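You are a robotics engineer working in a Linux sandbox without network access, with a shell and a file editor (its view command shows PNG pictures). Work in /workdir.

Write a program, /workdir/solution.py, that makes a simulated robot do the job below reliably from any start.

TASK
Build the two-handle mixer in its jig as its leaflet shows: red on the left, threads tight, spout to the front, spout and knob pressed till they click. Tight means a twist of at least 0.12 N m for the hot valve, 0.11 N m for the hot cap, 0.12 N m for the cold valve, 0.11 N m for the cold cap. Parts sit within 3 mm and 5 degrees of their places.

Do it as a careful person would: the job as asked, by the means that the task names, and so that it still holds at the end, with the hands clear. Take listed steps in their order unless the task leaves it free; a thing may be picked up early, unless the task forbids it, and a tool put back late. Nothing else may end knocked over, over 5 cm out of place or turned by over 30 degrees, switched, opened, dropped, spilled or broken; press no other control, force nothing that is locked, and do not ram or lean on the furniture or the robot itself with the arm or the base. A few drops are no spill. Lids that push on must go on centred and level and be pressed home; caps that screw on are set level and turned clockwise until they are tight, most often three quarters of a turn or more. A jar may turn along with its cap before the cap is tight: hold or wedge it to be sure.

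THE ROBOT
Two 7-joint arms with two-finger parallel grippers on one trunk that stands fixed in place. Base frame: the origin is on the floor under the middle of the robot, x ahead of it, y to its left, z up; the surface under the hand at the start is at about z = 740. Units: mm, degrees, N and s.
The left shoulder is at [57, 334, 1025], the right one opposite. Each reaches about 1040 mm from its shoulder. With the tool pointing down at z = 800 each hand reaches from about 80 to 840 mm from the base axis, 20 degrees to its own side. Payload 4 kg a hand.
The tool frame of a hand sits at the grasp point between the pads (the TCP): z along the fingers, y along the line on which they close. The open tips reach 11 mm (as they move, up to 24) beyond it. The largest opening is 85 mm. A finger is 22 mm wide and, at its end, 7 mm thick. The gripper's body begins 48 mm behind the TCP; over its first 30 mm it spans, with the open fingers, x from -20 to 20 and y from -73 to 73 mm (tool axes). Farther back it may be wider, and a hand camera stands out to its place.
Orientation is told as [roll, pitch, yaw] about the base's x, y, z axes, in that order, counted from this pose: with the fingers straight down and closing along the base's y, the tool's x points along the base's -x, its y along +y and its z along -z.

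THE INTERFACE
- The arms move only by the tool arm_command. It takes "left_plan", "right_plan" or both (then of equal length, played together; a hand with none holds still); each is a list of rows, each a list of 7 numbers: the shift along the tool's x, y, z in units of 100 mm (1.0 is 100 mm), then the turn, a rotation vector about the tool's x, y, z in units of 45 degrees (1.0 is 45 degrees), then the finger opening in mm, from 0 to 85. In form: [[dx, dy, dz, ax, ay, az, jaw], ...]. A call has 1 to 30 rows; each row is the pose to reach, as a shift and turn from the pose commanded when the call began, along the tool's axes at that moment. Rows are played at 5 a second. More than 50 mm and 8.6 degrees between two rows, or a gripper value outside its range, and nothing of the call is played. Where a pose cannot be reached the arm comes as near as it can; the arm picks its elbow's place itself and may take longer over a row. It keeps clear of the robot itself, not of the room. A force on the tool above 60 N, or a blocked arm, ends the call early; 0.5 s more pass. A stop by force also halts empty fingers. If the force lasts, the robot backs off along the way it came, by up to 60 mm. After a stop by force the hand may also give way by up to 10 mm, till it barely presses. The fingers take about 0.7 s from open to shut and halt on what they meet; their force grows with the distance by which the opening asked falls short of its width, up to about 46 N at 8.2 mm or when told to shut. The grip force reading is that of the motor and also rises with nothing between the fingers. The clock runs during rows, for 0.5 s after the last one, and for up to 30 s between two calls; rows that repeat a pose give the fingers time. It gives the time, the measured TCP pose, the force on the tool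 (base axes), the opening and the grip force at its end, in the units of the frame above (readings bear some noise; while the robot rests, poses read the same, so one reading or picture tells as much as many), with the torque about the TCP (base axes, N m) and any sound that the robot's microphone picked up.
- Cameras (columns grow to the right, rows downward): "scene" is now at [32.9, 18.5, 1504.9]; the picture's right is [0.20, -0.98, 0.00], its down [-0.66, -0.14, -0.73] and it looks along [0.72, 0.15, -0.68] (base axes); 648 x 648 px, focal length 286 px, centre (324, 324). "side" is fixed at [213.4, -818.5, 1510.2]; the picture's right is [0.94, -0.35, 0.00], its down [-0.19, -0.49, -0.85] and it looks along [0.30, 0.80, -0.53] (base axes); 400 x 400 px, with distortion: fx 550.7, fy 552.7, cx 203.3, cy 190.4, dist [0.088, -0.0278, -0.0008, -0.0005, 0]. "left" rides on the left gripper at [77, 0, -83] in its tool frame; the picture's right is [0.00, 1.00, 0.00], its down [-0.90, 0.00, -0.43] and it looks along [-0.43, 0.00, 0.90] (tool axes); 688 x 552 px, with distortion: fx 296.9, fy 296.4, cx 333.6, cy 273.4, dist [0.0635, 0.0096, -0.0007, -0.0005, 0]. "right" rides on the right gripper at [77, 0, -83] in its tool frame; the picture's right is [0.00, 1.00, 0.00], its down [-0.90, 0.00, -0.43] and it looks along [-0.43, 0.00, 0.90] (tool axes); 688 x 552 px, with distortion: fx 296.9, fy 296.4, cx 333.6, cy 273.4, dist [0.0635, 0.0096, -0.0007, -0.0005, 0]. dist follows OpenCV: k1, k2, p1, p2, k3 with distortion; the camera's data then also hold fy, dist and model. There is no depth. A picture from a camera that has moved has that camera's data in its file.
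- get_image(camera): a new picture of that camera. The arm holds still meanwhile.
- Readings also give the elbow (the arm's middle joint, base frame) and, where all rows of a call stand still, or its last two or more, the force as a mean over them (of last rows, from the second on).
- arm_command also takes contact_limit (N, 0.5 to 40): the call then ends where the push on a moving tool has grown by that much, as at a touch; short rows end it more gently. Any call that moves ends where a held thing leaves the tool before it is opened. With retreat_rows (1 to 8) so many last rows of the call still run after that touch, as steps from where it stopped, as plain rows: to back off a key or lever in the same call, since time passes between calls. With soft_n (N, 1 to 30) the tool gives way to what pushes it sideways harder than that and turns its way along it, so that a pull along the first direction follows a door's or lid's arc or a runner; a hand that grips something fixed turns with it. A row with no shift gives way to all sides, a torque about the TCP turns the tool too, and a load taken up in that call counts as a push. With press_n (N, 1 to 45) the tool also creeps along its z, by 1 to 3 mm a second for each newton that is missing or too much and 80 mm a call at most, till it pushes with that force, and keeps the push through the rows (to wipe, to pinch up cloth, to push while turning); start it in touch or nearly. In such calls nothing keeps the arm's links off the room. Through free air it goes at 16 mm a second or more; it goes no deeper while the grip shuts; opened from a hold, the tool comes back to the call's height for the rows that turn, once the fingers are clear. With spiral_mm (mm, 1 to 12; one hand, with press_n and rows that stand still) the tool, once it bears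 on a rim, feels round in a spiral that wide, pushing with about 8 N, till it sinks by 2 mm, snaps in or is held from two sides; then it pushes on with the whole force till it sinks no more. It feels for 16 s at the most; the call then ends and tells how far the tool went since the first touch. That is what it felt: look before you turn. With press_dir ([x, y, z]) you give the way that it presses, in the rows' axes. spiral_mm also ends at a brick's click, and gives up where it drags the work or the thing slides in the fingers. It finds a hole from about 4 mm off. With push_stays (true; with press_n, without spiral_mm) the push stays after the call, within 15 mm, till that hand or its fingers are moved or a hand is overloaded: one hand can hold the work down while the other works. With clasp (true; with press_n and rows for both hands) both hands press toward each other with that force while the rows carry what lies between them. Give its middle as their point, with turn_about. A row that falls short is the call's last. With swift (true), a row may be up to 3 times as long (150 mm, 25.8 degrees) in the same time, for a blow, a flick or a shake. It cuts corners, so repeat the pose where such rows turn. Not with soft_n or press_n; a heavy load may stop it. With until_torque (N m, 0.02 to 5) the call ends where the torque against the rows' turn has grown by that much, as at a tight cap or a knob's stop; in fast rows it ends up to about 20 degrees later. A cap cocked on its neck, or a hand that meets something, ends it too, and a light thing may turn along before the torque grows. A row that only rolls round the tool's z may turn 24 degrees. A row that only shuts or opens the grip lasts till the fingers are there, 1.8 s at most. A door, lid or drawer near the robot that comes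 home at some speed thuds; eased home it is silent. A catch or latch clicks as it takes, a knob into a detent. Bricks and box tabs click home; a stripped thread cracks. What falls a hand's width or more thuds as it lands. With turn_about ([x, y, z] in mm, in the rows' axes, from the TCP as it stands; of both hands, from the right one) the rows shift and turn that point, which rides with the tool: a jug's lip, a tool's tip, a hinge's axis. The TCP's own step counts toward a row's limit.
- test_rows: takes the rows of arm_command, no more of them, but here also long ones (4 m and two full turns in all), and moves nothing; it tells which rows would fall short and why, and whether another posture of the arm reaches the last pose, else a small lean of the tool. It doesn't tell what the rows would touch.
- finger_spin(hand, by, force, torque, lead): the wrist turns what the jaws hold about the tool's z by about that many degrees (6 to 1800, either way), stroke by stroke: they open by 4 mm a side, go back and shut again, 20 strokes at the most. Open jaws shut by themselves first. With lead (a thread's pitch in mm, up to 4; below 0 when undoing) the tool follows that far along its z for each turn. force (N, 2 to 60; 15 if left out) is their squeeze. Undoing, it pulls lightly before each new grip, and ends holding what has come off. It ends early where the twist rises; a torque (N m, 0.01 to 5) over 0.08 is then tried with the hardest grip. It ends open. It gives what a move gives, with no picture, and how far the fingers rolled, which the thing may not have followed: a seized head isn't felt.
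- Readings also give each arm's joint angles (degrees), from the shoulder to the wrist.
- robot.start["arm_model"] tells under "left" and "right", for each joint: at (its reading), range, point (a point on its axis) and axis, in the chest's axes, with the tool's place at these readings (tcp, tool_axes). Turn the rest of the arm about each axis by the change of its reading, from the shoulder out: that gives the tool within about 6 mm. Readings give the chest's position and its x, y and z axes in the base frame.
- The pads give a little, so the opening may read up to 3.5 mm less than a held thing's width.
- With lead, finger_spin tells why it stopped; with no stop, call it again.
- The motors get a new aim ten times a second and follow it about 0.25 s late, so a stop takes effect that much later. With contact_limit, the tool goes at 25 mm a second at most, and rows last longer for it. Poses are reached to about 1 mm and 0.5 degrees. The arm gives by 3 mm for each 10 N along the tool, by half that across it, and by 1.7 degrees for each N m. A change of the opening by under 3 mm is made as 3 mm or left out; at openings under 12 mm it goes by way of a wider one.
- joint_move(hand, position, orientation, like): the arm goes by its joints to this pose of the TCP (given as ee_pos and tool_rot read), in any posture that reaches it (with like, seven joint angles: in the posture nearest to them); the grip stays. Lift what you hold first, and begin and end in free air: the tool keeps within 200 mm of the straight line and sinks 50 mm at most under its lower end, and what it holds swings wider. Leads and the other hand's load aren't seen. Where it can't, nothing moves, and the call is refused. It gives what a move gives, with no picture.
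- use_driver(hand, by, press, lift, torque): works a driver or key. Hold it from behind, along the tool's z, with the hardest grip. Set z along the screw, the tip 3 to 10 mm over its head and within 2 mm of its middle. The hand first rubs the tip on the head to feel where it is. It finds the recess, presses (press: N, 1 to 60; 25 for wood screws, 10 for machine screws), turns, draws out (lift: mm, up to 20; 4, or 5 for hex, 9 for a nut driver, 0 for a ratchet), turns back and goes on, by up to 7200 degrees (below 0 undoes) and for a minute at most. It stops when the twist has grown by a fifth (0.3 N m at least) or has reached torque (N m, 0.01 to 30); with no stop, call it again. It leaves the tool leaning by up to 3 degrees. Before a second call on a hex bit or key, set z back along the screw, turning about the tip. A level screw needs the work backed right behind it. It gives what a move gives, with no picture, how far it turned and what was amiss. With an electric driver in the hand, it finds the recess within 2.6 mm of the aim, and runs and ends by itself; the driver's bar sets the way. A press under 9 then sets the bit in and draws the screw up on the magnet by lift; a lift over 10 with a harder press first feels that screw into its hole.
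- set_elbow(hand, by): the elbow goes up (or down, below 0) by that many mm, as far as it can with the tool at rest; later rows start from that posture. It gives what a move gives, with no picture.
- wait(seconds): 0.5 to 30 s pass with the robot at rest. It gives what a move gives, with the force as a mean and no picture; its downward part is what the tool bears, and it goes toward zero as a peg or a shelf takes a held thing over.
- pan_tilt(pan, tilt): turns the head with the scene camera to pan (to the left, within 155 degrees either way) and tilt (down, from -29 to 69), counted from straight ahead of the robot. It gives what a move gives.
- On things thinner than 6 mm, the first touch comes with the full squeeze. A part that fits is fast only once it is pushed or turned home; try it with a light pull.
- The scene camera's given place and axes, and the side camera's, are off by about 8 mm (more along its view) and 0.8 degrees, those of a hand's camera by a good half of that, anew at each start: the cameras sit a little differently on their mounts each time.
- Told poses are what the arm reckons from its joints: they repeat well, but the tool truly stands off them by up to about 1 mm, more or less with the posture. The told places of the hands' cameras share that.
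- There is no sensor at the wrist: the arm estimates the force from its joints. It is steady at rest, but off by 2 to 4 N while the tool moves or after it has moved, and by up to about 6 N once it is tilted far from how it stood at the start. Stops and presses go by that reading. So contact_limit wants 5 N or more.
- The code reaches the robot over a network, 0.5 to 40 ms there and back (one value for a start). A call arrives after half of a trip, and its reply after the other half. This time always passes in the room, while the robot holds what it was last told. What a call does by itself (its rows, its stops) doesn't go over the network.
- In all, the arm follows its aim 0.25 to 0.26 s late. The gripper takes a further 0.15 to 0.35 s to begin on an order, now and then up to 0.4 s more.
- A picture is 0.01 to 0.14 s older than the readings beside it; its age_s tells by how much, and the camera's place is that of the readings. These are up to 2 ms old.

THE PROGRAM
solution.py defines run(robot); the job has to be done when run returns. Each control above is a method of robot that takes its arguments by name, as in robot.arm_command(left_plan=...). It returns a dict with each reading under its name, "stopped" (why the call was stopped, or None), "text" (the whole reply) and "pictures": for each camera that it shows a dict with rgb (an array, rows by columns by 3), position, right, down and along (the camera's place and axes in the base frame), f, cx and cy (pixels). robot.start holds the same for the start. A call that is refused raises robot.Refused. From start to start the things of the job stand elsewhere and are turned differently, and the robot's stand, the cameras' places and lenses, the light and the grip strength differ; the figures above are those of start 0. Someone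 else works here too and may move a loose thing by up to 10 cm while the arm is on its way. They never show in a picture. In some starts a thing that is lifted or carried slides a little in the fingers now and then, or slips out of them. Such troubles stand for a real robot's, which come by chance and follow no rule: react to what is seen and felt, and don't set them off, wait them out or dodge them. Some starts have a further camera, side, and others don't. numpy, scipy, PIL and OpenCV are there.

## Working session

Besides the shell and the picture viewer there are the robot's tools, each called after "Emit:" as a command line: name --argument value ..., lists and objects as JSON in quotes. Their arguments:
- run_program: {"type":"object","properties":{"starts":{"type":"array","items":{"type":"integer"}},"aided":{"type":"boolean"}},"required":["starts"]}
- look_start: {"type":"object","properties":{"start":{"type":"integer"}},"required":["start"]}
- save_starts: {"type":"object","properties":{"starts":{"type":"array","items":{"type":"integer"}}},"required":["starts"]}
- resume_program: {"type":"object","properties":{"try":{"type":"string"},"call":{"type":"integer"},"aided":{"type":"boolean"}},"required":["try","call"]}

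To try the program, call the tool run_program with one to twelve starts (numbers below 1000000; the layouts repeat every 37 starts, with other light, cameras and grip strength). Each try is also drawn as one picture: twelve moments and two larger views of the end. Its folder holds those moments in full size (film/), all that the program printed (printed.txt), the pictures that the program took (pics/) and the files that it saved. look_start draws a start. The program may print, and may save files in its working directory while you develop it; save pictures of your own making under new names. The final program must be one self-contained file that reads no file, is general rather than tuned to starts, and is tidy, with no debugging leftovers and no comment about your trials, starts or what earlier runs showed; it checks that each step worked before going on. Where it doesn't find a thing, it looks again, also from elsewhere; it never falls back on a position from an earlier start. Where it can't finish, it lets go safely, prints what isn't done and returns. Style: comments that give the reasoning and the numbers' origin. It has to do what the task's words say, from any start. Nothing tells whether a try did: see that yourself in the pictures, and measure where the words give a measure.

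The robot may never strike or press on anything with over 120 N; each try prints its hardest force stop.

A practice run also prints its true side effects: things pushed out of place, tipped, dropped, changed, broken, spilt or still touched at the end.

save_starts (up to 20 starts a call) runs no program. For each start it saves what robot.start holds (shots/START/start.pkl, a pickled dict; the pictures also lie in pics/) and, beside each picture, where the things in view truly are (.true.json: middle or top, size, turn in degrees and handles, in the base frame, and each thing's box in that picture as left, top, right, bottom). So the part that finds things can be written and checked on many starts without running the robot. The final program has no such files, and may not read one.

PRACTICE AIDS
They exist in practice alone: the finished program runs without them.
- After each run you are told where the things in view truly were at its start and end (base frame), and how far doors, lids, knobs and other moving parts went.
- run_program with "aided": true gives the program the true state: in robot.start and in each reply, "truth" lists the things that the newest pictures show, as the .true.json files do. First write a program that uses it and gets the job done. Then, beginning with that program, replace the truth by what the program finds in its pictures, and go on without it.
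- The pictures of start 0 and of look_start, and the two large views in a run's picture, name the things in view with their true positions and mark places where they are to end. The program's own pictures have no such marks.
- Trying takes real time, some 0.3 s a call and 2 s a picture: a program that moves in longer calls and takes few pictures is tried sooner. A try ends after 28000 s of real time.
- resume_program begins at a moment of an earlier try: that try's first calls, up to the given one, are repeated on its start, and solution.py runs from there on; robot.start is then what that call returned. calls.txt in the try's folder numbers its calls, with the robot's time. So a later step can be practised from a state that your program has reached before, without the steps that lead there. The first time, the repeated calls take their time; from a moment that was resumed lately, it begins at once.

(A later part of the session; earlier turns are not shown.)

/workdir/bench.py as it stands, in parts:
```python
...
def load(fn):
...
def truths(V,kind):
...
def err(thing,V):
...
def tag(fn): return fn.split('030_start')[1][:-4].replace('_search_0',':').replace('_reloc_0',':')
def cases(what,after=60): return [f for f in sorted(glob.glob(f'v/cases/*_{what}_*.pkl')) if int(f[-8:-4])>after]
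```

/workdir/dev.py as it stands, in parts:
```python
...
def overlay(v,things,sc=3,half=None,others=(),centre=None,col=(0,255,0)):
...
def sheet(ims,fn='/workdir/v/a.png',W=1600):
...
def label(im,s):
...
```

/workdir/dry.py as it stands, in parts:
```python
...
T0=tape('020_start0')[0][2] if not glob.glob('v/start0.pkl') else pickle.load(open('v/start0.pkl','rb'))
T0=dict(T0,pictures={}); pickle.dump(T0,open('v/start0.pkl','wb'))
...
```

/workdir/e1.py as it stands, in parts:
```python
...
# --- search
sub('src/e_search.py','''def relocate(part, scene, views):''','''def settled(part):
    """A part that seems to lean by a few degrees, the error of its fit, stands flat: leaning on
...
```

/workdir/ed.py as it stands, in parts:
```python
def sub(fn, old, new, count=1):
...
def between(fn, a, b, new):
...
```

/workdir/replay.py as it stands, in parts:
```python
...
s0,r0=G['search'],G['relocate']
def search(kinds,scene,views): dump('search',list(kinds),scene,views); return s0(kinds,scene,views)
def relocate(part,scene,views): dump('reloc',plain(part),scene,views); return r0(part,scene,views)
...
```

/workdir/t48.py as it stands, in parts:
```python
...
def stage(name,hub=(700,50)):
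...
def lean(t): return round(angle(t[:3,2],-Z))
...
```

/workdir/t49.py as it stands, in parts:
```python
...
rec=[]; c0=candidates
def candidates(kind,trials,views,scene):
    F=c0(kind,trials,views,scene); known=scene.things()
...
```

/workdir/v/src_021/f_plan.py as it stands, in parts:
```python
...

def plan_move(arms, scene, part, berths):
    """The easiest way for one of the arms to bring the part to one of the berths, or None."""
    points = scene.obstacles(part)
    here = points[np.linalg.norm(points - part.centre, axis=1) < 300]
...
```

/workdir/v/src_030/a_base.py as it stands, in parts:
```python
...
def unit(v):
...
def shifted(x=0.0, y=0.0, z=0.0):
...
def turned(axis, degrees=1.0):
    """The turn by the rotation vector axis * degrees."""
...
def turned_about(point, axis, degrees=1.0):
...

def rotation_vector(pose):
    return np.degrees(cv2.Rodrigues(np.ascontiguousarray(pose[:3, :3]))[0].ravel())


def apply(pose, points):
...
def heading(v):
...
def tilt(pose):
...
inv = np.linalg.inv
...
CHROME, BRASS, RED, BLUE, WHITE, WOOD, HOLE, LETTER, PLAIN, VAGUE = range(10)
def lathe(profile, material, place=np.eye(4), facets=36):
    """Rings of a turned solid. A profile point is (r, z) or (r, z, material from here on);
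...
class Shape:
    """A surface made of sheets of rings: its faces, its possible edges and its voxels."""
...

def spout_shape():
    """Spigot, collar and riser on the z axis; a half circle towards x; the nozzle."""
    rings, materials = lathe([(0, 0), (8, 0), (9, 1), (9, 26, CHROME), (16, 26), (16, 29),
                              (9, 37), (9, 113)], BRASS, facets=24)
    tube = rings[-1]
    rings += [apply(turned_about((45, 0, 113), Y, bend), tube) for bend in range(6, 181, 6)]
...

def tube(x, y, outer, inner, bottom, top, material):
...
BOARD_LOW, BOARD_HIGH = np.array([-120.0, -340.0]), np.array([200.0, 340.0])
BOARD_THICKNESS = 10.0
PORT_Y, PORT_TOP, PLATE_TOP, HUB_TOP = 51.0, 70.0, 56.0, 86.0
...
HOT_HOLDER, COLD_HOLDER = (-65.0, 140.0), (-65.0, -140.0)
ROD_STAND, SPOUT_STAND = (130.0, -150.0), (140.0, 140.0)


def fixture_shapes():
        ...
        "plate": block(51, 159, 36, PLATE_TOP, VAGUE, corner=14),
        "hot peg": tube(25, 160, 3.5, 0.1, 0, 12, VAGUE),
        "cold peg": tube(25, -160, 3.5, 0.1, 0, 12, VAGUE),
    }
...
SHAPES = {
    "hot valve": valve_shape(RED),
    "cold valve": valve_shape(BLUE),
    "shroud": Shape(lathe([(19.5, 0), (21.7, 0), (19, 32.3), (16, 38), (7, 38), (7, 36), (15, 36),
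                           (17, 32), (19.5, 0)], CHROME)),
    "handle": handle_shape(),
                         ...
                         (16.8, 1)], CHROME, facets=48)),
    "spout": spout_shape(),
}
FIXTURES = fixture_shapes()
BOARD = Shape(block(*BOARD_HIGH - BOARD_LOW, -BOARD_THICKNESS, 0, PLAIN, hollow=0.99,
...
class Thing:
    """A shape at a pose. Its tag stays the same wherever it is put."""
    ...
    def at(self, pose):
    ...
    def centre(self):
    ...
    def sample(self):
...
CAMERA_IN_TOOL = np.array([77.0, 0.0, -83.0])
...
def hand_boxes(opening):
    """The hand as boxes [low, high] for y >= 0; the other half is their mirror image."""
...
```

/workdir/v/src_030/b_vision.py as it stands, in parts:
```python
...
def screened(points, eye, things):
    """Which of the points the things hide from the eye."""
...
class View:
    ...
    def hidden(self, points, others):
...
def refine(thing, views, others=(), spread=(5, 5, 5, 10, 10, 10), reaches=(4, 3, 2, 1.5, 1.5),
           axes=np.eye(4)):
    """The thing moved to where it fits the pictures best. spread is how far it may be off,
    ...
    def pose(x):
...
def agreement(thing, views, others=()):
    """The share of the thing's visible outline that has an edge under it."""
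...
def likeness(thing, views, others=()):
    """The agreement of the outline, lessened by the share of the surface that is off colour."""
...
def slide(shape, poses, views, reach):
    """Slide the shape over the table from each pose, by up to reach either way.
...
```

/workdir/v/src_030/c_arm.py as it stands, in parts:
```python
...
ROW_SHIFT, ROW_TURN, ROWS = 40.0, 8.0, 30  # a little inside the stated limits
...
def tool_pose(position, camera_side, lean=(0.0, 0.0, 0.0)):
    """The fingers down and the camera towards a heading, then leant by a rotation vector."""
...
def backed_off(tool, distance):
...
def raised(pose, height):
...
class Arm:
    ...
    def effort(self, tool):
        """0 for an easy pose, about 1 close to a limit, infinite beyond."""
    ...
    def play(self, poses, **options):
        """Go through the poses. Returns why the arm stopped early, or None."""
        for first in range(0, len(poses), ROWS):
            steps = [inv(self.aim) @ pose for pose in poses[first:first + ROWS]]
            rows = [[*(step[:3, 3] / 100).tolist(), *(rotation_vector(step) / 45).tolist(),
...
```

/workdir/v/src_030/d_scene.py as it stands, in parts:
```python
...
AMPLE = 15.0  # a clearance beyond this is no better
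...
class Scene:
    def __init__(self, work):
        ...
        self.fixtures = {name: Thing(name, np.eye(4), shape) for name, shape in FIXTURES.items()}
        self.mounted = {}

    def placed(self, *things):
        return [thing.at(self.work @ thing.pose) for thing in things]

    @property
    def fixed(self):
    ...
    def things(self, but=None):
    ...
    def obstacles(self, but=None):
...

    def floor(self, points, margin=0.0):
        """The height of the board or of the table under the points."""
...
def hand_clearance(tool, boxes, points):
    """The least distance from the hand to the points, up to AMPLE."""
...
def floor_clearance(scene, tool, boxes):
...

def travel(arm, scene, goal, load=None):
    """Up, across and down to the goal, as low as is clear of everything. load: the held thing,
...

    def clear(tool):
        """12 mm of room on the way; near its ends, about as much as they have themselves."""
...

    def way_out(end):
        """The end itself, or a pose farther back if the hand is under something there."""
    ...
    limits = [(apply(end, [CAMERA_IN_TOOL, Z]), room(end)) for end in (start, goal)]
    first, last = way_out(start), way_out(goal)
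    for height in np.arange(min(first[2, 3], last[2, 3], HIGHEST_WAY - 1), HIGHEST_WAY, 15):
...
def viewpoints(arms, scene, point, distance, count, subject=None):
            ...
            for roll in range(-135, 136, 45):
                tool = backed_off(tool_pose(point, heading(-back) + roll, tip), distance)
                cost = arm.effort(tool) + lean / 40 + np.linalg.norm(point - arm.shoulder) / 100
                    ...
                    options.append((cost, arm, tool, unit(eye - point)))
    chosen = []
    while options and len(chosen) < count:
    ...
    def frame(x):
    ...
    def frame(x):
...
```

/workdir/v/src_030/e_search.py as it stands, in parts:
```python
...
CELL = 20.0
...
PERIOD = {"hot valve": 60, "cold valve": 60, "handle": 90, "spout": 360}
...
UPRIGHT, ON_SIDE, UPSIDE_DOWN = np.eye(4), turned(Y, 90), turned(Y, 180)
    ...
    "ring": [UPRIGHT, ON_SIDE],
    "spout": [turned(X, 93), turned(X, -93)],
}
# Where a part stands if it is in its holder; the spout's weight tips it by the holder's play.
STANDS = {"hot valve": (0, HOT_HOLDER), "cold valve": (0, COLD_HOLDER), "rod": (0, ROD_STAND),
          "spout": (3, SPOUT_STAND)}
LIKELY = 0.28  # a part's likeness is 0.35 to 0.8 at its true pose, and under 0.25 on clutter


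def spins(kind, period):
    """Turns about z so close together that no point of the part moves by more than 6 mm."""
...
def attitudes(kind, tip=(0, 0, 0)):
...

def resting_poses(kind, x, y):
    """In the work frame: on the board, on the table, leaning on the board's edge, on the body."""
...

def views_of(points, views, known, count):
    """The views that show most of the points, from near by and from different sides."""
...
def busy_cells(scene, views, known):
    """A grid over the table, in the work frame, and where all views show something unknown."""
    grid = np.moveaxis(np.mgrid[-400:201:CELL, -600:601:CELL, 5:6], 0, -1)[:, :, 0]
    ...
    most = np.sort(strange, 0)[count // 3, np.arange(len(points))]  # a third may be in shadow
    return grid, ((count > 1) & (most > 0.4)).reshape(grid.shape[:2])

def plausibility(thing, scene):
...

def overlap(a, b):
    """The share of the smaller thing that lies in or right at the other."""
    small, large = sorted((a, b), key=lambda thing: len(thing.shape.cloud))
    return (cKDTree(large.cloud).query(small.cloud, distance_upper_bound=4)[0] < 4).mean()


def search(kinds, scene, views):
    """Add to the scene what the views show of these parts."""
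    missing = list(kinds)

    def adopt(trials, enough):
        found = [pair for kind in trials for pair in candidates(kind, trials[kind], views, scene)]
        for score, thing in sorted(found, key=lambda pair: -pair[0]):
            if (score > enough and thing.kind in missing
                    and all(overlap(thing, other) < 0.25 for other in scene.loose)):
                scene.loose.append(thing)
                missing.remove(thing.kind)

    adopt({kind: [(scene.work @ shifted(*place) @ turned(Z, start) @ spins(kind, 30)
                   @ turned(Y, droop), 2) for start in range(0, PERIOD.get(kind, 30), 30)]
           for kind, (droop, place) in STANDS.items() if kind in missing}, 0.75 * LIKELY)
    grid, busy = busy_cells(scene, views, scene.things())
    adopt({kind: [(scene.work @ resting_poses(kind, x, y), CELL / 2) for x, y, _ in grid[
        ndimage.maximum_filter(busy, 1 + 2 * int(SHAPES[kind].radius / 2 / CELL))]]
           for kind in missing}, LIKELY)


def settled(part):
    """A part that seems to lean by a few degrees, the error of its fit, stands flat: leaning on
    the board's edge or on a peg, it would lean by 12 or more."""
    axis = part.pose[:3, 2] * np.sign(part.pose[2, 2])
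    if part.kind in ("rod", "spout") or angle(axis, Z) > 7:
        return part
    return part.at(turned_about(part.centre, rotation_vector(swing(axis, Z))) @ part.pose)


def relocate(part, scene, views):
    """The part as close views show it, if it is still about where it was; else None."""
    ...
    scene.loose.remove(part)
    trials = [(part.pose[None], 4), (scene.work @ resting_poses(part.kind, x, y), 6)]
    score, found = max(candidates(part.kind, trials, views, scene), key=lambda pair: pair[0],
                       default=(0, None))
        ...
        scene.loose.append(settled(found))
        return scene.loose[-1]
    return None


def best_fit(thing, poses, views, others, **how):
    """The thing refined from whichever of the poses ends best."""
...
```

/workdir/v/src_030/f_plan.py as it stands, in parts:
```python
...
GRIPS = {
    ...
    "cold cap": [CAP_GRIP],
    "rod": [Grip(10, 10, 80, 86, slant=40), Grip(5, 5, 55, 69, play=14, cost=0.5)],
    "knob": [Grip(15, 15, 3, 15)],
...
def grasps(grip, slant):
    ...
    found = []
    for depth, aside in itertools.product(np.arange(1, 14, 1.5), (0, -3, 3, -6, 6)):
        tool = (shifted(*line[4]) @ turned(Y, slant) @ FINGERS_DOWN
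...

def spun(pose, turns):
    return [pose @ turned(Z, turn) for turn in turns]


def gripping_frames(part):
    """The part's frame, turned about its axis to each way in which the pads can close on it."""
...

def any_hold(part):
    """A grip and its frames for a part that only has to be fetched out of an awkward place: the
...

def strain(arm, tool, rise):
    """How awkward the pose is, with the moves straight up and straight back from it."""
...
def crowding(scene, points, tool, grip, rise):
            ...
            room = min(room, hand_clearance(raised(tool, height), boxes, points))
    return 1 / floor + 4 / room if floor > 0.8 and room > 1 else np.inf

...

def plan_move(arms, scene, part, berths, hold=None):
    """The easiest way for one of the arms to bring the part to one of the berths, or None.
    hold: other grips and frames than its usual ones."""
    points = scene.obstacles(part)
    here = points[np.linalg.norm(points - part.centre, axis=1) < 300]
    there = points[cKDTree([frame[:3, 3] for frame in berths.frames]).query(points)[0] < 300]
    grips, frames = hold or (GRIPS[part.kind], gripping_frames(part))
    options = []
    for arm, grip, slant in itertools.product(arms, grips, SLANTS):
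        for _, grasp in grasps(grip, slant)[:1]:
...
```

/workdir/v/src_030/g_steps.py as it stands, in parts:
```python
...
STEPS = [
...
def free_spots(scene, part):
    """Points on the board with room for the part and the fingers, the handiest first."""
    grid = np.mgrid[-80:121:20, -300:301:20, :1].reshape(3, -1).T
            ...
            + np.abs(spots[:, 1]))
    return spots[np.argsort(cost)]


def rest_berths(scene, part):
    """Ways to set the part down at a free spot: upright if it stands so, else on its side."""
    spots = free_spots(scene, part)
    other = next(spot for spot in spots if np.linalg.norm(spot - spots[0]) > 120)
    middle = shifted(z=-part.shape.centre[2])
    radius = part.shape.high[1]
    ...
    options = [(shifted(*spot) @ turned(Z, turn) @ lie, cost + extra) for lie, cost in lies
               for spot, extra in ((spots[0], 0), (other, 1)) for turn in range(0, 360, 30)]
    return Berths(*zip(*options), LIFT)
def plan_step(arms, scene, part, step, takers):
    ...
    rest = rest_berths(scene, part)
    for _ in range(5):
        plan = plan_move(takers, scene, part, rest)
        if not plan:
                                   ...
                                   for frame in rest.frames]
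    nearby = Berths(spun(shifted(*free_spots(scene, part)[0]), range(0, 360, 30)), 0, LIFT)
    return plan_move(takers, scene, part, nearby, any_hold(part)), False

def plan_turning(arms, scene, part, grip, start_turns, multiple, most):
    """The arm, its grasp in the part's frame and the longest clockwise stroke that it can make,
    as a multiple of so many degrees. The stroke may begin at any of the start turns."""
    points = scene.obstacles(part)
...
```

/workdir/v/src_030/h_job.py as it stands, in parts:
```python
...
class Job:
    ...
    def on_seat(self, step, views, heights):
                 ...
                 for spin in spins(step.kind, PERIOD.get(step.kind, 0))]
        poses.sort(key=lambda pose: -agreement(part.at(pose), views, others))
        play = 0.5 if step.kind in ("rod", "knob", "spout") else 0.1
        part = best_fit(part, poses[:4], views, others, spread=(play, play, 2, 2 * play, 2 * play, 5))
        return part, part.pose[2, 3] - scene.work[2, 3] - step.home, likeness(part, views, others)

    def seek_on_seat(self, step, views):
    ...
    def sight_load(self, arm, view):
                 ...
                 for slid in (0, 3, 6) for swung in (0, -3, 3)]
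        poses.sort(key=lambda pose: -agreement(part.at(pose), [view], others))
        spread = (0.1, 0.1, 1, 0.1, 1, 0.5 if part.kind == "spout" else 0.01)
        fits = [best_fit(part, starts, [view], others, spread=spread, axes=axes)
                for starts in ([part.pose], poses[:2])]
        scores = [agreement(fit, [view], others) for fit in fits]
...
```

```bash
cd /workdir && cat ed.py && cat > /tmp/p.py <<'E'
from ed import *
A,C,D,S,F,G,H=[f'src/{n}.py' for n in 'a_base c_arm d_scene e_search f_plan g_steps h_job'.split()]
# ---- shapes
sub(A,'''def spout_shape():
    """Spigot, collar and riser on the z axis; a half circle towards x; the nozzle."""
    rings, materials = lathe([(0, 0), (8, 0), (9, 1), (9, 26, CHROME), (16, 26), (16, 29),
                              (9, 37), (9, 113)], BRASS, facets=24)
''','''def spout_stem():
    """Spigot, collar and riser."""
    return lathe([(0, 0), (8, 0), (9, 1), (9, 26, CHROME), (16, 26), (16, 29), (9, 37), (9, 113)],
                 BRASS, facets=24)


def spout_shape():
    """The stem on the z axis, a half circle towards x, and the nozzle."""
    rings, materials = spout_stem()
''')
sub(A,'''    "spout": spout_shape(),
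''','''    "spout": spout_shape(),
    "stem": Shape(spout_stem()),
''')
# ---- arm
sub(C,'''        for first in range(0, len(poses), ROWS):
''','''        if np.linalg.norm(rotation_vector(inv(self.aim) @ poses[0])) > ROW_TURN + 0.3:
            poses = [*self.way(self.aim, poses[0]), *poses[1:]]
        for first in range(0, len(poses), ROWS):
''')
# ---- scene
sub(D,'''        self.mounted = {}

''','''        self.mounted = {}
        # What has failed in the present step: parts that a closer look didn't bear out, and poses
        # of the hand.
        self.mirages, self.tried = [], []

''')
sub(D,'''    def floor(self, points, margin=0.0):''','''    def staleness(self, tool):
        """A cost on poses like those that have failed, so that a new attempt differs."""
        return sum(1.5 * np.exp(-(np.abs((tool - old) @ [*CAMERA_IN_TOOL, 1]).max() / 30) ** 2)
                   for old in self.tried)

    def floor(self, points, margin=0.0):''')
between(D,'def travel(arm','    def clear(tool):','''def room_gauge(arm, scene, load):
    """A function that tells how much room the hand and its load have at a pose. The floor counts
    half, to pass over small parts that have been moved. load: in the tool's frame."""
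    points = scene.obstacles()
    boxes, nearest = hand_boxes(max(arm.jaw, arm.gap)), cKDTree(points)

    def room(tool):
        least = min(hand_clearance(tool, boxes, points), floor_clearance(scene, tool, boxes) / 2)
        if load:
            cloud = apply(tool, load.cloud)
            least = min(least, (cloud[:, 2].min() - scene.work[2, 3]) / 2,
                        nearest.query(cloud, distance_upper_bound=AMPLE)[0].min())
        return least

    return room


def travel(arm, scene, goal, load=None):
    """Up, across and down to the goal, as low as is clear of everything."""
    start, room = arm.aim, room_gauge(arm, scene, load)

''')
between(D,'''                tool = backed_off(tool_pose(point, heading(-back)''','    chosen = []','''                for farther in (0, 40, 80, 120)[:4 if subject else 1]:
                    tool = backed_off(tool_pose(point, heading(-back) + roll, tip), distance + farther)
                    cost = arm.effort(tool) + lean / 40 + np.linalg.norm(point - arm.shoulder) / 100
                    if (cost < np.inf and hand_clearance(tool, boxes, points) >= AMPLE
                            and floor_clearance(scene, tool, boxes) > AMPLE):
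                        eye = apply(tool, CAMERA_IN_TOOL)
                        cost += farther / 50 + scene.staleness(tool)
                        if subject:
                            cost += 8 * screened(subject.sample, eye, screens).mean()
                        options.append((cost, arm, tool, unit(eye - point)))
                        break
''')
# ---- search
sub(S,'''    "spout": [turned(X, 93), turned(X, -93)],
}''','''    "stem": [turned(Y, 93), turned(Y, 103)],
}''')
sub(S,'''LIKELY = 0.28  # a part's likeness is 0.35 to 0.8 at its true pose, and under 0.25 on clutter
''','''# A ring that falls on a cap slides down to the handle's arms.
PERCHES = {"ring": [shifted(0, y, 111.5) for y in (PORT_Y, -PORT_Y)]}
LIKELY = 0.25  # a part scores 0.35 to 0.8 at its true pose, and under 0.25 on clutter
''')
between(S,'def resting_poses','def views_of','''def on_body(x, y):
    return (abs(x) < 25) & (abs(y) < 85)


def lying_at(kind, x, y, reach):
    """A trial of the ways in which the part may rest at this place of the work frame: on the
    board, on the table, leaning on the board's edge, on the body. A fallen spout's bend may lean
    on anything, but its stem lies about level, so that is what is sought."""
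    kind = "stem" if kind == "spout" else kind
    inside = np.r_[(x, y) - BOARD_LOW, BOARD_HIGH - (x, y)]
    outward = np.array([-X, -Y, X, Y])[inside.argmin()]
    options = [(PLATE_TOP * on_body(x, y), (0, 0, 0))] * bool(inside.min() > -CELL)
    options += [(-BOARD_THICKNESS, (0, 0, 0))] * bool(inside.min() < CELL)
    if abs(inside.min()) < SHAPES[kind].radius + CELL / 2 and kind != "stem":
        options += [(-BOARD_THICKNESS, tuple(tip * np.cross(Z, outward))) for tip in (12, 24, 36)]
    poses = np.concatenate([shifted(x, y, z) @ attitudes(kind, tip) for z, tip in options])
    return kind, poses, reach


''')
between(S,'def candidates','def overlap','''def distinctness(thing, scene, views):
    """The edges of board, table and leaflet match any straight outline, and they match it just
    as well farther along. Returns the share of the agreement that belongs to this one place."""
    others, steps = scene.things(), 1.4 * thing.shape.radius * scene.work[:3, :2].T
    beside = max(np.mean([agreement(thing.at(shifted(*way * step) @ thing.pose), views, others)
                          for way in (1, -1)]) for step in steps)
    return 1 - beside / max(agreement(thing, views, others), beside, 0.01)


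def candidates(kind, trials, views, scene):
    """The part fitted to the few places where it matches best, with its score there. A trial is
    the name of a shape, its poses round one place of the work frame, and how far to slide them."""
    known, rough = scene.things(), []
    for name, poses, reach in trials:
        shape, poses = SHAPES[name], scene.work @ poses
        near = views_of(np.vstack([apply(pose, shape.sample[k::8]) for k, pose in enumerate(
            poses[np.linspace(0, len(poses) - 1, 8).astype(int)])]), views, known, 3)
        if len(near) > 1:
            scores, poses = slide(shape, poses, near, reach)
            rough += [(scores[k], Thing(name, poses[k]), near) for k in np.argsort(-scores)[:3]]
    tried, found = [], []
    for score, thing, near in sorted(rough, key=lambda entry: -entry[0]):
        close = [other for other in tried if np.linalg.norm(other.centre - thing.centre) < 15]
        if score > 0.1 and len(tried) < 24 and len(close) < 3:
            tried.append(thing)
            near = views_of(thing.sample, views, known, 4) or near
            thing = refine(thing, near, known, (3, 3, 2, 8, 8, 8))
            if thing.kind == "stem":
                thing = best_fit(Thing(kind, None), spun(thing.pose, range(0, 360, 5)), near, known,
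                                 spread=(3, 3, 2, 8, 8, 8))
            found.append((likeness(thing, near, known) * plausibility(thing, scene)
                          * distinctness(thing, scene, near), thing))
    return found


''')
between(S,'def search','def settled','''def search(kinds, scene, views):
    """Add to the scene what the views show of these parts."""
    missing = list(kinds)

    def doubt(thing):
        return sum(other.kind == thing.kind and np.linalg.norm(other.centre - thing.centre) < 25
                   for other in scene.mirages)

    def adopt(trials, enough):
        found = [(score * 0.7 ** doubt(thing), thing) for kind in trials
                 for score, thing in candidates(kind, trials[kind], views, scene)]
        for score, thing in sorted(found, key=lambda pair: -pair[0]):
            parts = scene.loose + scene.placed(*scene.mounted.values())
            if (score > enough and thing.kind in missing
                    and all(overlap(thing, other) < 0.25 for other in parts)):
                scene.loose.append(thing)
                missing.remove(thing.kind)

    def places(kind):
        near = ndimage.maximum_filter(busy, 1 + 2 * int(SHAPES[kind].radius / 2 / CELL))
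        return ([lying_at(kind, x, y, CELL / 2) for x, y, _ in grid[near]]
                + [(kind, pose[None], 6) for pose in PERCHES.get(kind, [])])

    adopt({kind: [(kind, shifted(*place) @ turned(Z, start) @ spins(kind, 30) @ turned(Y, droop), 2)
                   for start in range(0, PERIOD.get(kind, 30), 30)]
           for kind, (droop, place) in STANDS.items() if kind in missing}, 0.75 * LIKELY)
    grid, busy = busy_cells(scene, views, scene.things())
    adopt({kind: places(kind) for kind in missing}, LIKELY)


''')
sub(S,'''    return grid, ((count > 1) & (most > 0.4)).reshape(grid.shape[:2])''','''    busy = ((count > 1) & (most > 0.4)).reshape(grid.shape[:2])
    return grid, busy | on_body(grid[..., 0], grid[..., 1])''')
sub(S,'''    """A grid over the table, in the work frame, and where all views show something unknown."""''','''    """A grid over the table, in the work frame, and where something unknown may lie: where most
    views show it, and on the body, whose own edges would hide it."""''')
sub(S,'''    trials = [(part.pose[None], 4), (scene.work @ resting_poses(part.kind, x, y), 6)]
''','''    trials = [(part.kind, inv(scene.work) @ part.pose[None], 4), lying_at(part.kind, x, y, 6)]
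''')
sub(S,'''        return scene.loose[-1]
    return None
''','''        return scene.loose[-1]
    scene.mirages.append(part)
    return None
''')
between(S,'def best_fit','    fits =','''def best_fit(thing, poses, views, others, most=4, **how):
    """The thing refined from whichever of the most promising poses ends best."""
    poses = sorted(poses, key=lambda pose: -agreement(thing.at(pose), views, others))[:most]
''')
sub(H,'''        poses.sort(key=lambda pose: -agreement(part.at(pose), views, others))
        play = 0.5 if step.kind in ("rod", "knob", "spout") else 0.1
        part = best_fit(part, poses[:4], views, others, spread=(play, play, 2, 2 * play, 2 * play, 5))
''','''        play = 0.5 if step.kind in ("rod", "knob", "spout") else 0.1
        rise = 0.3 if step.kind == "rod" else 2
        part = best_fit(part, poses, views, others, spread=(play, play, rise, 2 * play, 2 * play, 5))
''')
sub(H,'''        poses.sort(key=lambda pose: -agreement(part.at(pose), [view], others))
''','')
sub(H,'''best_fit(part, starts, [view], others, spread=spread, axes=axes)
                for starts in ([part.pose], poses[:2])]''','''best_fit(part, starts, [view], others, 2, spread=spread, axes=axes)
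                for starts in ([part.pose], poses)]''')
sub(F,'''def spun(pose, turns):
    return [pose @ turned(Z, turn) for turn in turns]


''','')
sub(A,'''def rotation_vector(pose):''','''def spun(pose, turns):
    return [pose @ turned(Z, turn) for turn in turns]


def rotation_vector(pose):''')
E
PYTHONPATH=. python /tmp/p.py && cat > t51.py <<'E'
exec(open("bench.py").read())
sel=sys.argv[1:]
for i,fn in enumerate(cases('search')):
    if (sel[0] in '01' and i%2!=int(sel[0])) or (sel[0] not in '01' and tag(fn) not in sel): continue
    c,scene,V=load(fn); t0=time.time(); n=len(scene.loose); search(c['arg'],scene,V)
    E=[round(err(t,V)) for t in scene.loose[n:]]
    if c['arg'] and (not E or max(E)>3 or 'spout' in c['arg']): print(tag(fn),c['arg'],len(V),[(e,*np.round(apply(inv(scene.work),t.centre)).astype(int),round(tilt(t.pose))) for e,t in zip(E,scene.loose[n:])],[t['centre'] for t in truths(V,c['arg'][0])],f'{time.time()-t0:.0f}s',flush=True)
E
(python t51.py 0 > /tmp/b0.txt 2>&1 &); timeout 500 python t51.py 1 > /tmp/b1.txt 2>&1; for i in $(seq 12); do pgrep -f t51.py >/dev/null || break; sleep 5; done;  cat /tmp/b0.txt /tmp/b1.txt | sort -V | tr -d "'," | sed 's/\.0//g'
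```

```text
def sub(fn, old, new, count=1):
    fn='/workdir/src/'+fn if '/' not in fn else fn
    s=open(fn).read()
    assert old in s, (fn, old[:70])
    open(fn,'w').write(s.replace(old,new) if count==0 else s.replace(old,new,count))
def between(fn, a, b, new):
    fn='/workdir/src/'+fn if '/' not in fn else fn
    s=open(fn).read()
    i=s.index(a); j=s.index(b,i+1) if b else len(s)
    open(fn,'w').write(s[:i]+new+s[j:])
3:570 [spout] 3 [(3 -15 66 35 94)] [[634 119 788]] 24s
3:574 [spout] 5 [(4 -14 66 35 93)] [[634 119 788]] 30s
3:578 [spout] 7 [(1 -16 68 37 95)] [[634 119 788]] 36s
4:219 [shroud] 3 [] [[590 15 770] [585 -215 769]] 3s
4:232 [shroud] 3 [] [[590 15 770] [585 -215 769]] 3s
5:621 [ring] 3 [] [[700 98 869]] 3s
6:557 [knob] 3 [] [[641 -25 760]] 2s
10:072 [hot valve] 3 [] [[662 300 766]] 3s
10:076 [hot valve] 5 [] [[662 300 766]] 4s
10:491 [spout] 3 [] [[883 165 793]] 26s
10:495 [spout] 5 [(4 231 65 45 101)] [[883 165 793]] 40s
10:499 [spout] 7 [(4 231 65 45 101)] [[883 165 793]] 39s
15:344 [handle] 3 [] [[729 211 766] [739 -121 760]] 3s
15:348 [handle] 5 [] [[729 211 766] [739 -121 760]] 4s
15:381 [handle] 3 [] [[729 211 766] [700 101 856]] 3s
15:386 [handle] 5 [] [[729 211 766] [700 101 856]] 3s
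32:591 [spout] 3 [(3 230 82 43 99)] [[929 84 793]] 29s
32:595 [spout] 5 [(3 230 83 42 99)] [[929 84 793]] 38s
32:599 [spout] 7 [(3 230 83 42 99)] [[929 84 793]] 38s
```

```bash
cd /workdir && cat > /tmp/p.py <<'E'
from ed import *
S='src/e_search.py'
between(S,'''            found.append((likeness(thing, near, known) * plaus''','def overlap','''            found.append((rating(thing, near), thing, near))
    # A part that fits only so-so may be propped up on something.
    found.sort(key=lambda entry: -entry[0])
    for score, thing, near in found[:2]:
        for _ in range(2 * (0.1 < score < 0.45)):
            tipped = [raised(turned_about(thing.centre, apply(turned(Z, side), X), 14) @ thing.pose, 2)
                      for side in range(0, 360, 45)]
            fit = best_fit(thing, tipped, near, known, spread=(3, 3, 3, 8, 8, 8))
            score, thing = max((score, thing), (rating(fit, near), fit), key=lambda pair: pair[0])
        found.append((score, thing, near))
    return [(score, thing) for score, thing, _ in found]


''')
sub(S,'''    known, rough = scene.things(), []
''','''    known, rough = scene.things(), []

    def rating(thing, near):
        return (likeness(thing, near, known) * plausibility(thing, scene)
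                * distinctness(thing, scene, near))

''')
E
PYTHONPATH=. python /tmp/p.py && cat > t52.py <<'E'
exec(open("bench.py").read())
c0=candidates
def candidates(kind,trials,views,scene):
    F=c0(kind,trials,views,scene); out=[]
    for s,t in sorted(F,key=lambda p:-p[0])[:3]: out.append((round(s,2),round(err(t,views)),round(tilt(t.pose))))
    if out: print('  ',kind,out)
    return F
for fn in cases('search')+cases('reloc',0):
    if ('S' if 'search' in fn else 'R')+tag(fn) not in sys.argv[1:]: continue
    c,scene,V=load(fn); print(tag(fn),[(t['centre'],t['tilt']) for t in truths(V,c['arg'][0])])
    if c['what']=='search': search(c['arg'],scene,V)
    else: relocate(min(scene.loose,key=lambda t:np.abs(t.pose-c['arg'][1]).max()),scene,V)
    if tag(fn)=='5:621':
        t=Thing('ring',shifted(700,98,861)); k=scene.things(); print([round(v.hidden(t.sample,k).mean(),2) for v in V]); t=refine(t,V,k); print(t.centre,[round(f,2) for f in (agreement(t,V,k),likeness(t,V,k),plausibility(t,scene),distinctness(t,scene,V))],[round(overlap(t,o),2) for o in scene.placed(*scene.mounted.values())])
E
python t52.py S10:072 S10:076 S15:344 S15:381 S15:386 R15:390 R17:233 S5:621 S6:561
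```

```text
10:072 [([662.0, 300.0, 766.0], 80)]
   hot valve [(0.37, 0, 79), (0.36, 0, 79), (0.17, 3, 85)]
10:076 [([662.0, 300.0, 766.0], 80)]
   hot valve [(0.37, 0, 79), (0.37, 0, 79), (0.23, 1, 80)]
15:344 [([729.0, 211.0, 766.0], 148), ([739.0, -121.0, 760.0], 0)]
   handle [(0.06, 160, 39), (0.06, 160, 39), (0.04, 161, 39)]
15:381 [([729.0, 211.0, 766.0], 148), ([700.0, 101.0, 856.0], 0)]
   handle [(0.08, 178, 38), (0.08, 178, 38), (0.07, 236, 24)]
15:386 [([729.0, 211.0, 766.0], 148), ([700.0, 101.0, 856.0], 0)]
   handle [(0.38, 3, 25), (0.25, 7, 6), (0.22, 7, 7)]
5:621 [([700.0, 98.0, 869.0], 3)]
   ring [(0.34, 48, 93), (0.32, 48, 93), (0.22, 70, 91)]
[0.21, 0.31, 0.15]
[700.62  98.3  869.6 ] [0.72, 0.66, 1.09, 0.86] [0.0, 0.0, 0.0, 0.0, 0.12, 0.0, 0.26, 0.0, 0.0, 0.0]
6:561 [([641.0, -25.0, 760.0], 180)]
   knob [(0.53, 3, 177), (0.53, 3, 177), (0.42, 2, 20)]
15:390 [([729.0, 211.0, 766.0], 148), ([700.0, 101.0, 856.0], 0)]
   handle [(0.49, 1, 31), (0.42, 2, 29), (0.25, 6, 13)]
17:233 [([701.0, 101.0, 856.0], 0), ([725.0, -110.0, 760.0], 0)]
   handle [(0.33, 2, 7), (0.31, 2, 6), (0.29, 1, 7)]
```

```bash
cd /workdir && cat > /tmp/p.py <<'E'
from ed import *
A,C,D,S,F,G,H=[f'src/{n}.py' for n in 'a_base c_arm d_scene e_search f_plan g_steps h_job'.split()]
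sub(A,'''ROD_STAND, SPOUT_STAND = (130.0, -150.0), (140.0, 140.0)
''','''ROD_STAND, SPOUT_STAND = (130.0, -150.0), (140.0, 140.0)
PEG_X, PEG_Y = 25.0, 160.0
''')
sub(A,'tube(25, 160, 3.5','tube(PEG_X, PEG_Y, 3.5'); sub(A,'tube(25, -160, 3.5','tube(PEG_X, -PEG_Y, 3.5')
sub(S,'''    poses = np.concatenate([shifted(x, y, z) @ attitudes''','''    if kind == "handle" and np.hypot(x - PEG_X, abs(y) - PEG_Y) < 2 * CELL:
        options += [(0, tuple(apply(turned(Z, side), 28 * X))) for side in range(0, 360, 45)]
    poses = np.concatenate([shifted(x, y, z) @ attitudes''')
sub(S,'''board, on the table, leaning on the board's edge, on the body. A fallen spout's bend may lean
    on anything, but its stem lies about level, so that is what is sought."""''','''board, the body or the table, or leaning on the board's edge or a peg. A fallen spout's bend
    may lean on anything, but its stem lies about level, so that is what is sought."""''')
sub(S,'''        return sum(other.kind == thing.kind and np.linalg.norm(other.centre - thing.centre) < 25
                   for other in scene.mirages)
''','''        """The body's chrome suggests parts that aren't there, and they seldom stay on it."""
        return 1.5 * on_body(*apply(inv(scene.work), thing.centre)[:2]) + sum(
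            other.kind == thing.kind and np.linalg.norm(other.centre - thing.centre) < 25
            for other in scene.mirages)
''')
sub(S,'all(overlap(thing, other) < 0.25 for other in parts)','all(overlap(thing, other) < 0.2 for other in parts)')
sub(S,'distance_upper_bound=4)[0] < 4).mean()','distance_upper_bound=3)[0] < 3).mean()')
# ---- planner
sub(F,'Grip(10, 10, 80, 86, slant=40)','Grip(10, 10, 80, 86, slant=50)')
sub(F,'(0, -3, 3, -6, 6))','(0, -3, 3, -6, 6, -8, 8))')
between(F,'def any_hold','def strain','''@cache
def pinches(kind):
    """Places where the pads could close on a part, usual or not: pairs of opposite points of its
    surface, as their middle, their direction and their distance."""
    shape, found = SHAPES[kind], []
    total = np.cumsum(shape.areas)
    for k in np.searchsorted(total, np.linspace(0, total[-1], 122)[1:-1]):
        point, normal = shape.points[k], shape.normals[k]
        deep = (point - shape.points) @ normal
        aside = np.linalg.norm(shape.points - point + deep[:, None] * normal, axis=1)
        width = deep[(aside < 2.5) & (shape.normals @ normal < -0.9) & (deep < 45)].max(initial=0)
        if width > 4:
            found.append((point - width / 2 * normal, normal, round(width)))
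    return found


def way_out(scene, part):
    """The shift that frees a part with the least rubbing: straight up, unless it has fallen under
    something."""
    if tilt(part.pose) < 30:
        return LIFT * Z
    nearest, cloud = cKDTree(scene.obstacles(part)), part.cloud
    ways = [Z] + [apply(turned(Z, side) @ turned(Y, slope), Z)
                  for slope in (40, 75) for side in range(0, 360, 30)]

    def rubbing(way):
        points = np.vstack([cloud + k * way for k in range(5, 61, 5)])
        return (nearest.query(points, distance_upper_bound=3)[0] < 3).sum() - 10 * way[2]

    return LIFT * min(ways, key=rubbing)


''')
sub(F,'''    return 1 / floor + 4 / room if floor > 0.8 and room > 1 else np.inf''','''    return 1 / floor + 4 / room + scene.staleness(tool) if floor > 0.8 and room > 1 else np.inf''')
between(F,'def plan_move','    points = scene.obstacles(part)','''def plan_move(arms, scene, part, berths):
    """The easiest way for one of the arms to bring the part to one of the berths, or None."""
''')
sub(F,'''    grips, frames = hold or (GRIPS[part.kind], gripping_frames(part))
    options = []
    for arm, grip, slant in itertools.product(arms, grips, SLANTS):''','''    frames, options = gripping_frames(part), []
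    for arm, grip, slant in itertools.product(arms, GRIPS[part.kind], SLANTS):''')
open(F,'a').write('''

def plan_fetch(arms, scene, part, spots):
    """The easiest way to bring a part out of an awkward place to one of the spots, just as it
    lies and by any pinch, or None."""
    points, cloud = scene.obstacles(part), part.cloud
    here = points[np.linalg.norm(points - part.centre, axis=1) < 350]
    options, middle = [], cloud.mean(0)
    for point, across, width in pinches(part.kind):
        point, across = apply(part.pose, point), part.pose[:3, :3] @ across
        slope = np.degrees(np.arcsin(np.clip(across[2], -1, 1)))
        slope *= abs(slope) > 15  # friction makes up for that much
        grip, lever = Grip(width, width + 1, -2, 2), np.linalg.norm(point - middle)
        for flip, slant in itertools.product((1, -1), range(-75, 76, 15)):
            frame = shifted(*point) @ turned(Z, heading(flip * across) - 90) @ turned(X, flip * slope)
            tool = frame @ grasps(grip, slant)[0][1]
            options += [(strain(arm, tool, LIFT) + abs(slope) / 40 + lever / 30, arm, grip, slant, frame)
                        for arm in arms]
    carries = [shifted(*spot) @ turned(Z, turn) @ shifted(*-part.centre[:2], -cloud[:, 2].min())
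               for spot in spots for turn in range(0, 360, 30)]
    plans = []
    for cost, arm, grip, slant, frame in sorted(options, key=lambda option: option[0]):
        if cost == np.inf or len(plans) == 12:
            break
        for grasp_cost, grasp in grasps(grip, slant)[::3]:
            tool = frame @ grasp
            take_cost = cost + grasp_cost + crowding(scene, here, tool, grip, LIFT)
            if take_cost < np.inf and spares(part, tool, grip):
                ranked = sorted(((strain(arm, carry @ tool, LIFT), carry) for carry in carries),
                                key=lambda pair: pair[0])
                puts = usable(ranked, lambda carry: crowding(scene, points, carry @ tool, grip, LIFT), 0)
                plans += [Plan(take_cost + put_cost, arm, grip, grasp, frame, carry @ frame)
                          for put_cost, carry in puts[-1:]]
                break
    return min(plans, key=lambda plan: plan.cost, default=None)
''')
# ---- steps
sub(G,'''    """Points on the board with room for the part and the fingers, the handiest first."""''','''    """The handiest point on the board with room for the part and the fingers, and another."""''')
sub(G,'''    return spots[np.argsort(cost)]
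''','''    spots = spots[np.argsort(cost)]
    return spots[0], next(spot for spot in spots if np.linalg.norm(spot - spots[0]) > 120)
''')
sub(G,'''    spots = free_spots(scene, part)
    other = next(spot for spot in spots if np.linalg.norm(spot - spots[0]) > 120)
''','')
sub(G,'''for spot, extra in ((spots[0], 0), (other, 1)) for turn''','''for extra, spot in enumerate(free_spots(scene, part)) for turn''')
sub(G,'''    for _ in range(5):
        plan = plan_move(takers''','''    for _ in range(0 if step.kind == "spout" else 5):  # the spout doesn't lie as it is put
        plan = plan_move(takers''')
between(G,'    nearby = Berths(','\n\ndef plan_turning','''    return plan_fetch(takers, scene, part, free_spots(scene, part)), False
''')
sub(D,'    def way_out(end):','    def out_from(end):'); sub(D,'first, last = way_out(start), way_out(goal)','first, last = out_from(start), out_from(goal)')
E
PYTHONPATH=. python /tmp/p.py && cat > t53.py <<'E'
exec(open('t48.py').read().split("if __name__")[0]); exec(open('bench.py').read().split('\n',1)[1])
def show(plan,direct,part,scene,t0):
    if not plan: return f'None {time.time()-t0:.0f}s'
    tool=plan.take@plan.grasp
    return f"{'D' if direct else 'F'}{plan.arm.name[0]} c{plan.cost:.1f} w{plan.grip.narrow} lean{lean(tool)}/{lean(plan.put@plan.grasp)} at{np.round(apply(inv(part.pose)@tool,Z*18)).astype(int).tolist()} out{np.round(way_out(scene,part)).astype(int).tolist()} to{np.round(apply(inv(scene.work),plan.put[:3,3])).astype(int).tolist()} {time.time()-t0:.0f}s"
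if __name__=='__main__':
  r=dict(T0); arms=[Arm(None,r,n) for n in('left','right')]
  for fn in cases('search'):
    if tag(fn) not in sys.argv[1:]: continue
    c,scene,V=load(fn); n=len(scene.loose); search(c['arg'],scene,V)
    for part in scene.loose[n:]:
        t0=time.time(); st=next(s for s in STEPS if s.name not in scene.mounted)
        print(tag(fn),part.kind,round(err(part,V)),show(*plan_step(arms,scene,part,st,arms),part,scene,t0),flush=True)
        if part.kind=='spout': L=apply(inv(scene.work),part.cloud); print('  leaflet gap',((222+0.6*L[:,2]-L[:,0])/1.166).min().round(1))
E
(python t53.py 3:570 10:495 5:621 15:344 > /tmp/b0.txt 2>&1 &); python t53.py 32:591 17:441 6:561 4:201; sleep 30; cat /tmp/b0.txt
```

```text
Traceback (most recent call last):
  File "/workdir/t53.py", line 1, in <module>
    exec(open('t48.py').read().split("if __name__")[0]); exec(open('bench.py').read().split('\n',1)[1])
    ~~~~^^^^^^^^^^^^^^^^^^^^^^^^^^^^^^^^^^^^^^^^^^^^^^^
  File "<string>", line 1
    exec(open('dry.py').read().split("
                                     ^
SyntaxError: unterminated string literal (detected at line 1)Traceback (most recent call last):
  File "/workdir/t53.py", line 1, in <module>
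    exec(open('t48.py').read().split("if __name__")[0]); exec(open('bench.py').read().split('\n',1)[1])
    ~~~~^^^^^^^^^^^^^^^^^^^^^^^^^^^^^^^^^^^^^^^^^^^^^^^
  File "<string>", line 1
    exec(open('dry.py').read().split("
                                     ^
SyntaxError: unterminated string literal (detected at line 1)
```

```bash
cd /workdir && sed -i "1s/.*/exec(open('t48.py').read().rsplit('if __name__',1)[0]); exec(open('bench.py').read().split('\\\\n',1)[1])/" t53.py && head -1 t53.py && (python t53.py 3:570 10:495 5:621 15:344 > /tmp/b0.txt 2>&1 &); python t53.py 32:591 17:441 6:561 4:201; for i in $(seq 40); do pgrep -f t53.py >/dev/null || break; sleep 5; done; cat /tmp/b0.txt
```

```text
exec(open('t48.py').read().rsplit('if __name__',1)[0]); exec(open('bench.py').read().split('\n',1)[1])
```

```bash
cd /workdir && cat > stage.py <<'E'
exec(open('bench.py').read())
T0=pickle.load(open('v/start0.pkl','rb'))
E
sed -n '2,10p' t48.py >> stage.py; sed -i "1s/.*/exec(open('stage.py').read())/" t53.py; (python t53.py 3:570 10:495 5:621 15:344 > /tmp/b0.txt 2>&1 &); python t53.py 32:591 17:441 6:561 4:201; for i in $(seq 40); do pgrep -f t53.py >/dev/null || break; sleep 5; done; cat /tmp/b0.txt
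```

```text
17:441 rod 2 None 4s
32:591 spout 3 Dl c8.5 w18 lean43/60 at[2, -3, 69] out[-19, -11, 27] to[0, 0, 61] 1s
  leaflet gap -4.2
4:201 shroud 1 Dl c8.1 w38.5 lean31/90 at[-1, 0, 21] out[0, 0, 35] to[0, 51, 56] 1s
6:561 knob 3 None 13s
10:495 spout 4 Dl c8.2 w18 lean23/90 at[2, -4, 92] out[-19, 11, 27] to[0, 0, 61] 2s
  leaflet gap -2.4
15:344 handle 1 Fl c2.2 w11 lean0/0 at[0, 23, 10] out[19, 11, 27] to[-94, -57, 23] 4s
3:570 spout 3 Fl c5.0 w18 lean30/30 at[92, 3, 118] out[-19, 11, 27] to[0, 226, 60] 6s
  leaflet gap 135.9
```

```bash
cd /workdir && cat > t54.py <<'E'
exec(open('stage.py').read())
ims=[]
for fn in cases('reloc'):
    if tag(fn) not in sys.argv[1:]: continue
    c,scene,V=load(fn); p=relocate(min(scene.loose,key=lambda t:np.abs(t.pose-c['arg'][1]).max()),scene,V)
    print(tag(fn),p and (p.centre,round(tilt(p.pose),1),round(heading(p.pose[:3,2])),round(p.cloud[:,2].min()-750,1)),[(t['centre'],t['yaw']) for v in V for t in v.truth if NAMES.get(t['name'])==c['arg'][0]])
    if p: ims+=[label(overlay(v,[p],sc=380),v.n) for v in V]
sheet(ims,W=1520)
E
python t54.py 17:446 17:452 17:459 17:465
```

```text
17:446 (array([769.71, -29.99, 754.63]), 89.7, -48, -0.2) [([768.0, -24.0, 754.0], -132.0), ([768.0, -24.0, 754.0], -132.0)]
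17:452 (array([770.1 , -23.78, 753.97]), 90.5, 135, -1.3) [([768.0, -24.0, 754.0], -132.0), ([768.0, -24.0, 754.0], -132.0)]
17:459 (array([766.24, -25.51, 754.17]), 92.0, 134, -1.9) [([768.0, -24.0, 754.0], -132.0), ([768.0, -24.0, 754.0], -132.0)]
```

View /workdir/v/a.png

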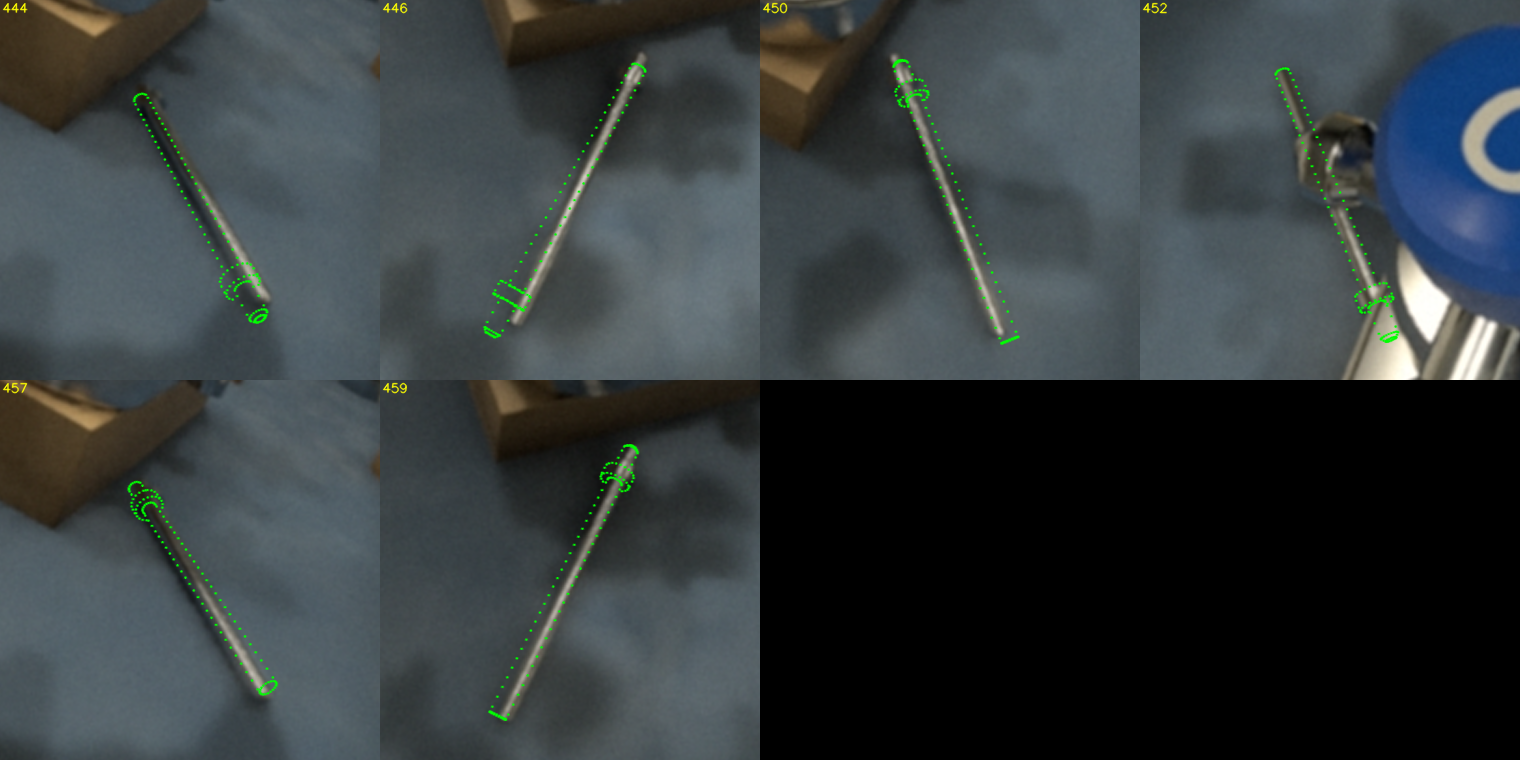

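```bash
cd /workdir && cat > t55.py <<'E'
exec(open('stage.py').read())
arms,scene,st=stage('knob',(600,-50))
part=Thing('knob',scene.work@shifted(41,24,20)@UPSIDE_DOWN); scene.loose=[part]
print(arms[0].stretch,arms[0].hand,len(pinches('knob')))
pts=scene.obstacles(part); grip=Grip(15,16,-2,2)
for slant in (15,30,45,60):
  for yaw in (0,180,20,200,-20,160):
    fr=shifted(*part.centre)@turned(Z,yaw); s=slant*(1 if abs(yaw)<90 else -1); tool=fr@grasps(grip,s)[0][1]
    print((slant,yaw,[round(strain(a,tool,LIFT),1) for a in arms],round(hand_clearance(tool,gripping_hand(grip),pts),1),round(crowding(scene,pts,tool,grip,LIFT),1),spares(part,tool,grip)),end=' ')
  print()
E
python t55.py
```

```text
721.1166549255495 309.5001453957655 93
(15, 0, [inf, inf], 0.0, inf, True) (15, 180, [inf, inf], 0.0, inf, True) (15, 20, [inf, inf], 0.0, inf, True) (15, 200, [inf, inf], 0.0, inf, True) (15, -20, [inf, inf], 0.0, inf, True) (15, 160, [inf, inf], 0.0, inf, True) 
(30, 0, [inf, inf], 2.7, inf, True) (30, 180, [inf, inf], 2.7, inf, True) (30, 20, [inf, inf], 0.0, inf, True) (30, 200, [inf, inf], 0.0, inf, True) (30, -20, [inf, inf], 0.0, inf, True) (30, 160, [inf, inf], 0.0, inf, True) 
(45, 0, [inf, inf], 4.5, inf, True) (45, 180, [inf, inf], 4.5, inf, True) (45, 20, [inf, inf], 0.2, inf, True) (45, 200, [inf, inf], 0.2, inf, True) (45, -20, [inf, inf], 0.3, inf, True) (45, 160, [inf, inf], 0.3, inf, True) 
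(60, 0, [inf, inf], 0.0, inf, True) (60, 180, [inf, inf], 0.0, inf, True) (60, 20, [inf, inf], 0.0, inf, True) (60, 200, [inf, inf], 0.0, inf, True) (60, -20, [inf, inf], 0.0, inf, True) (60, 160, [inf, inf], 0.0, inf, True) 
```

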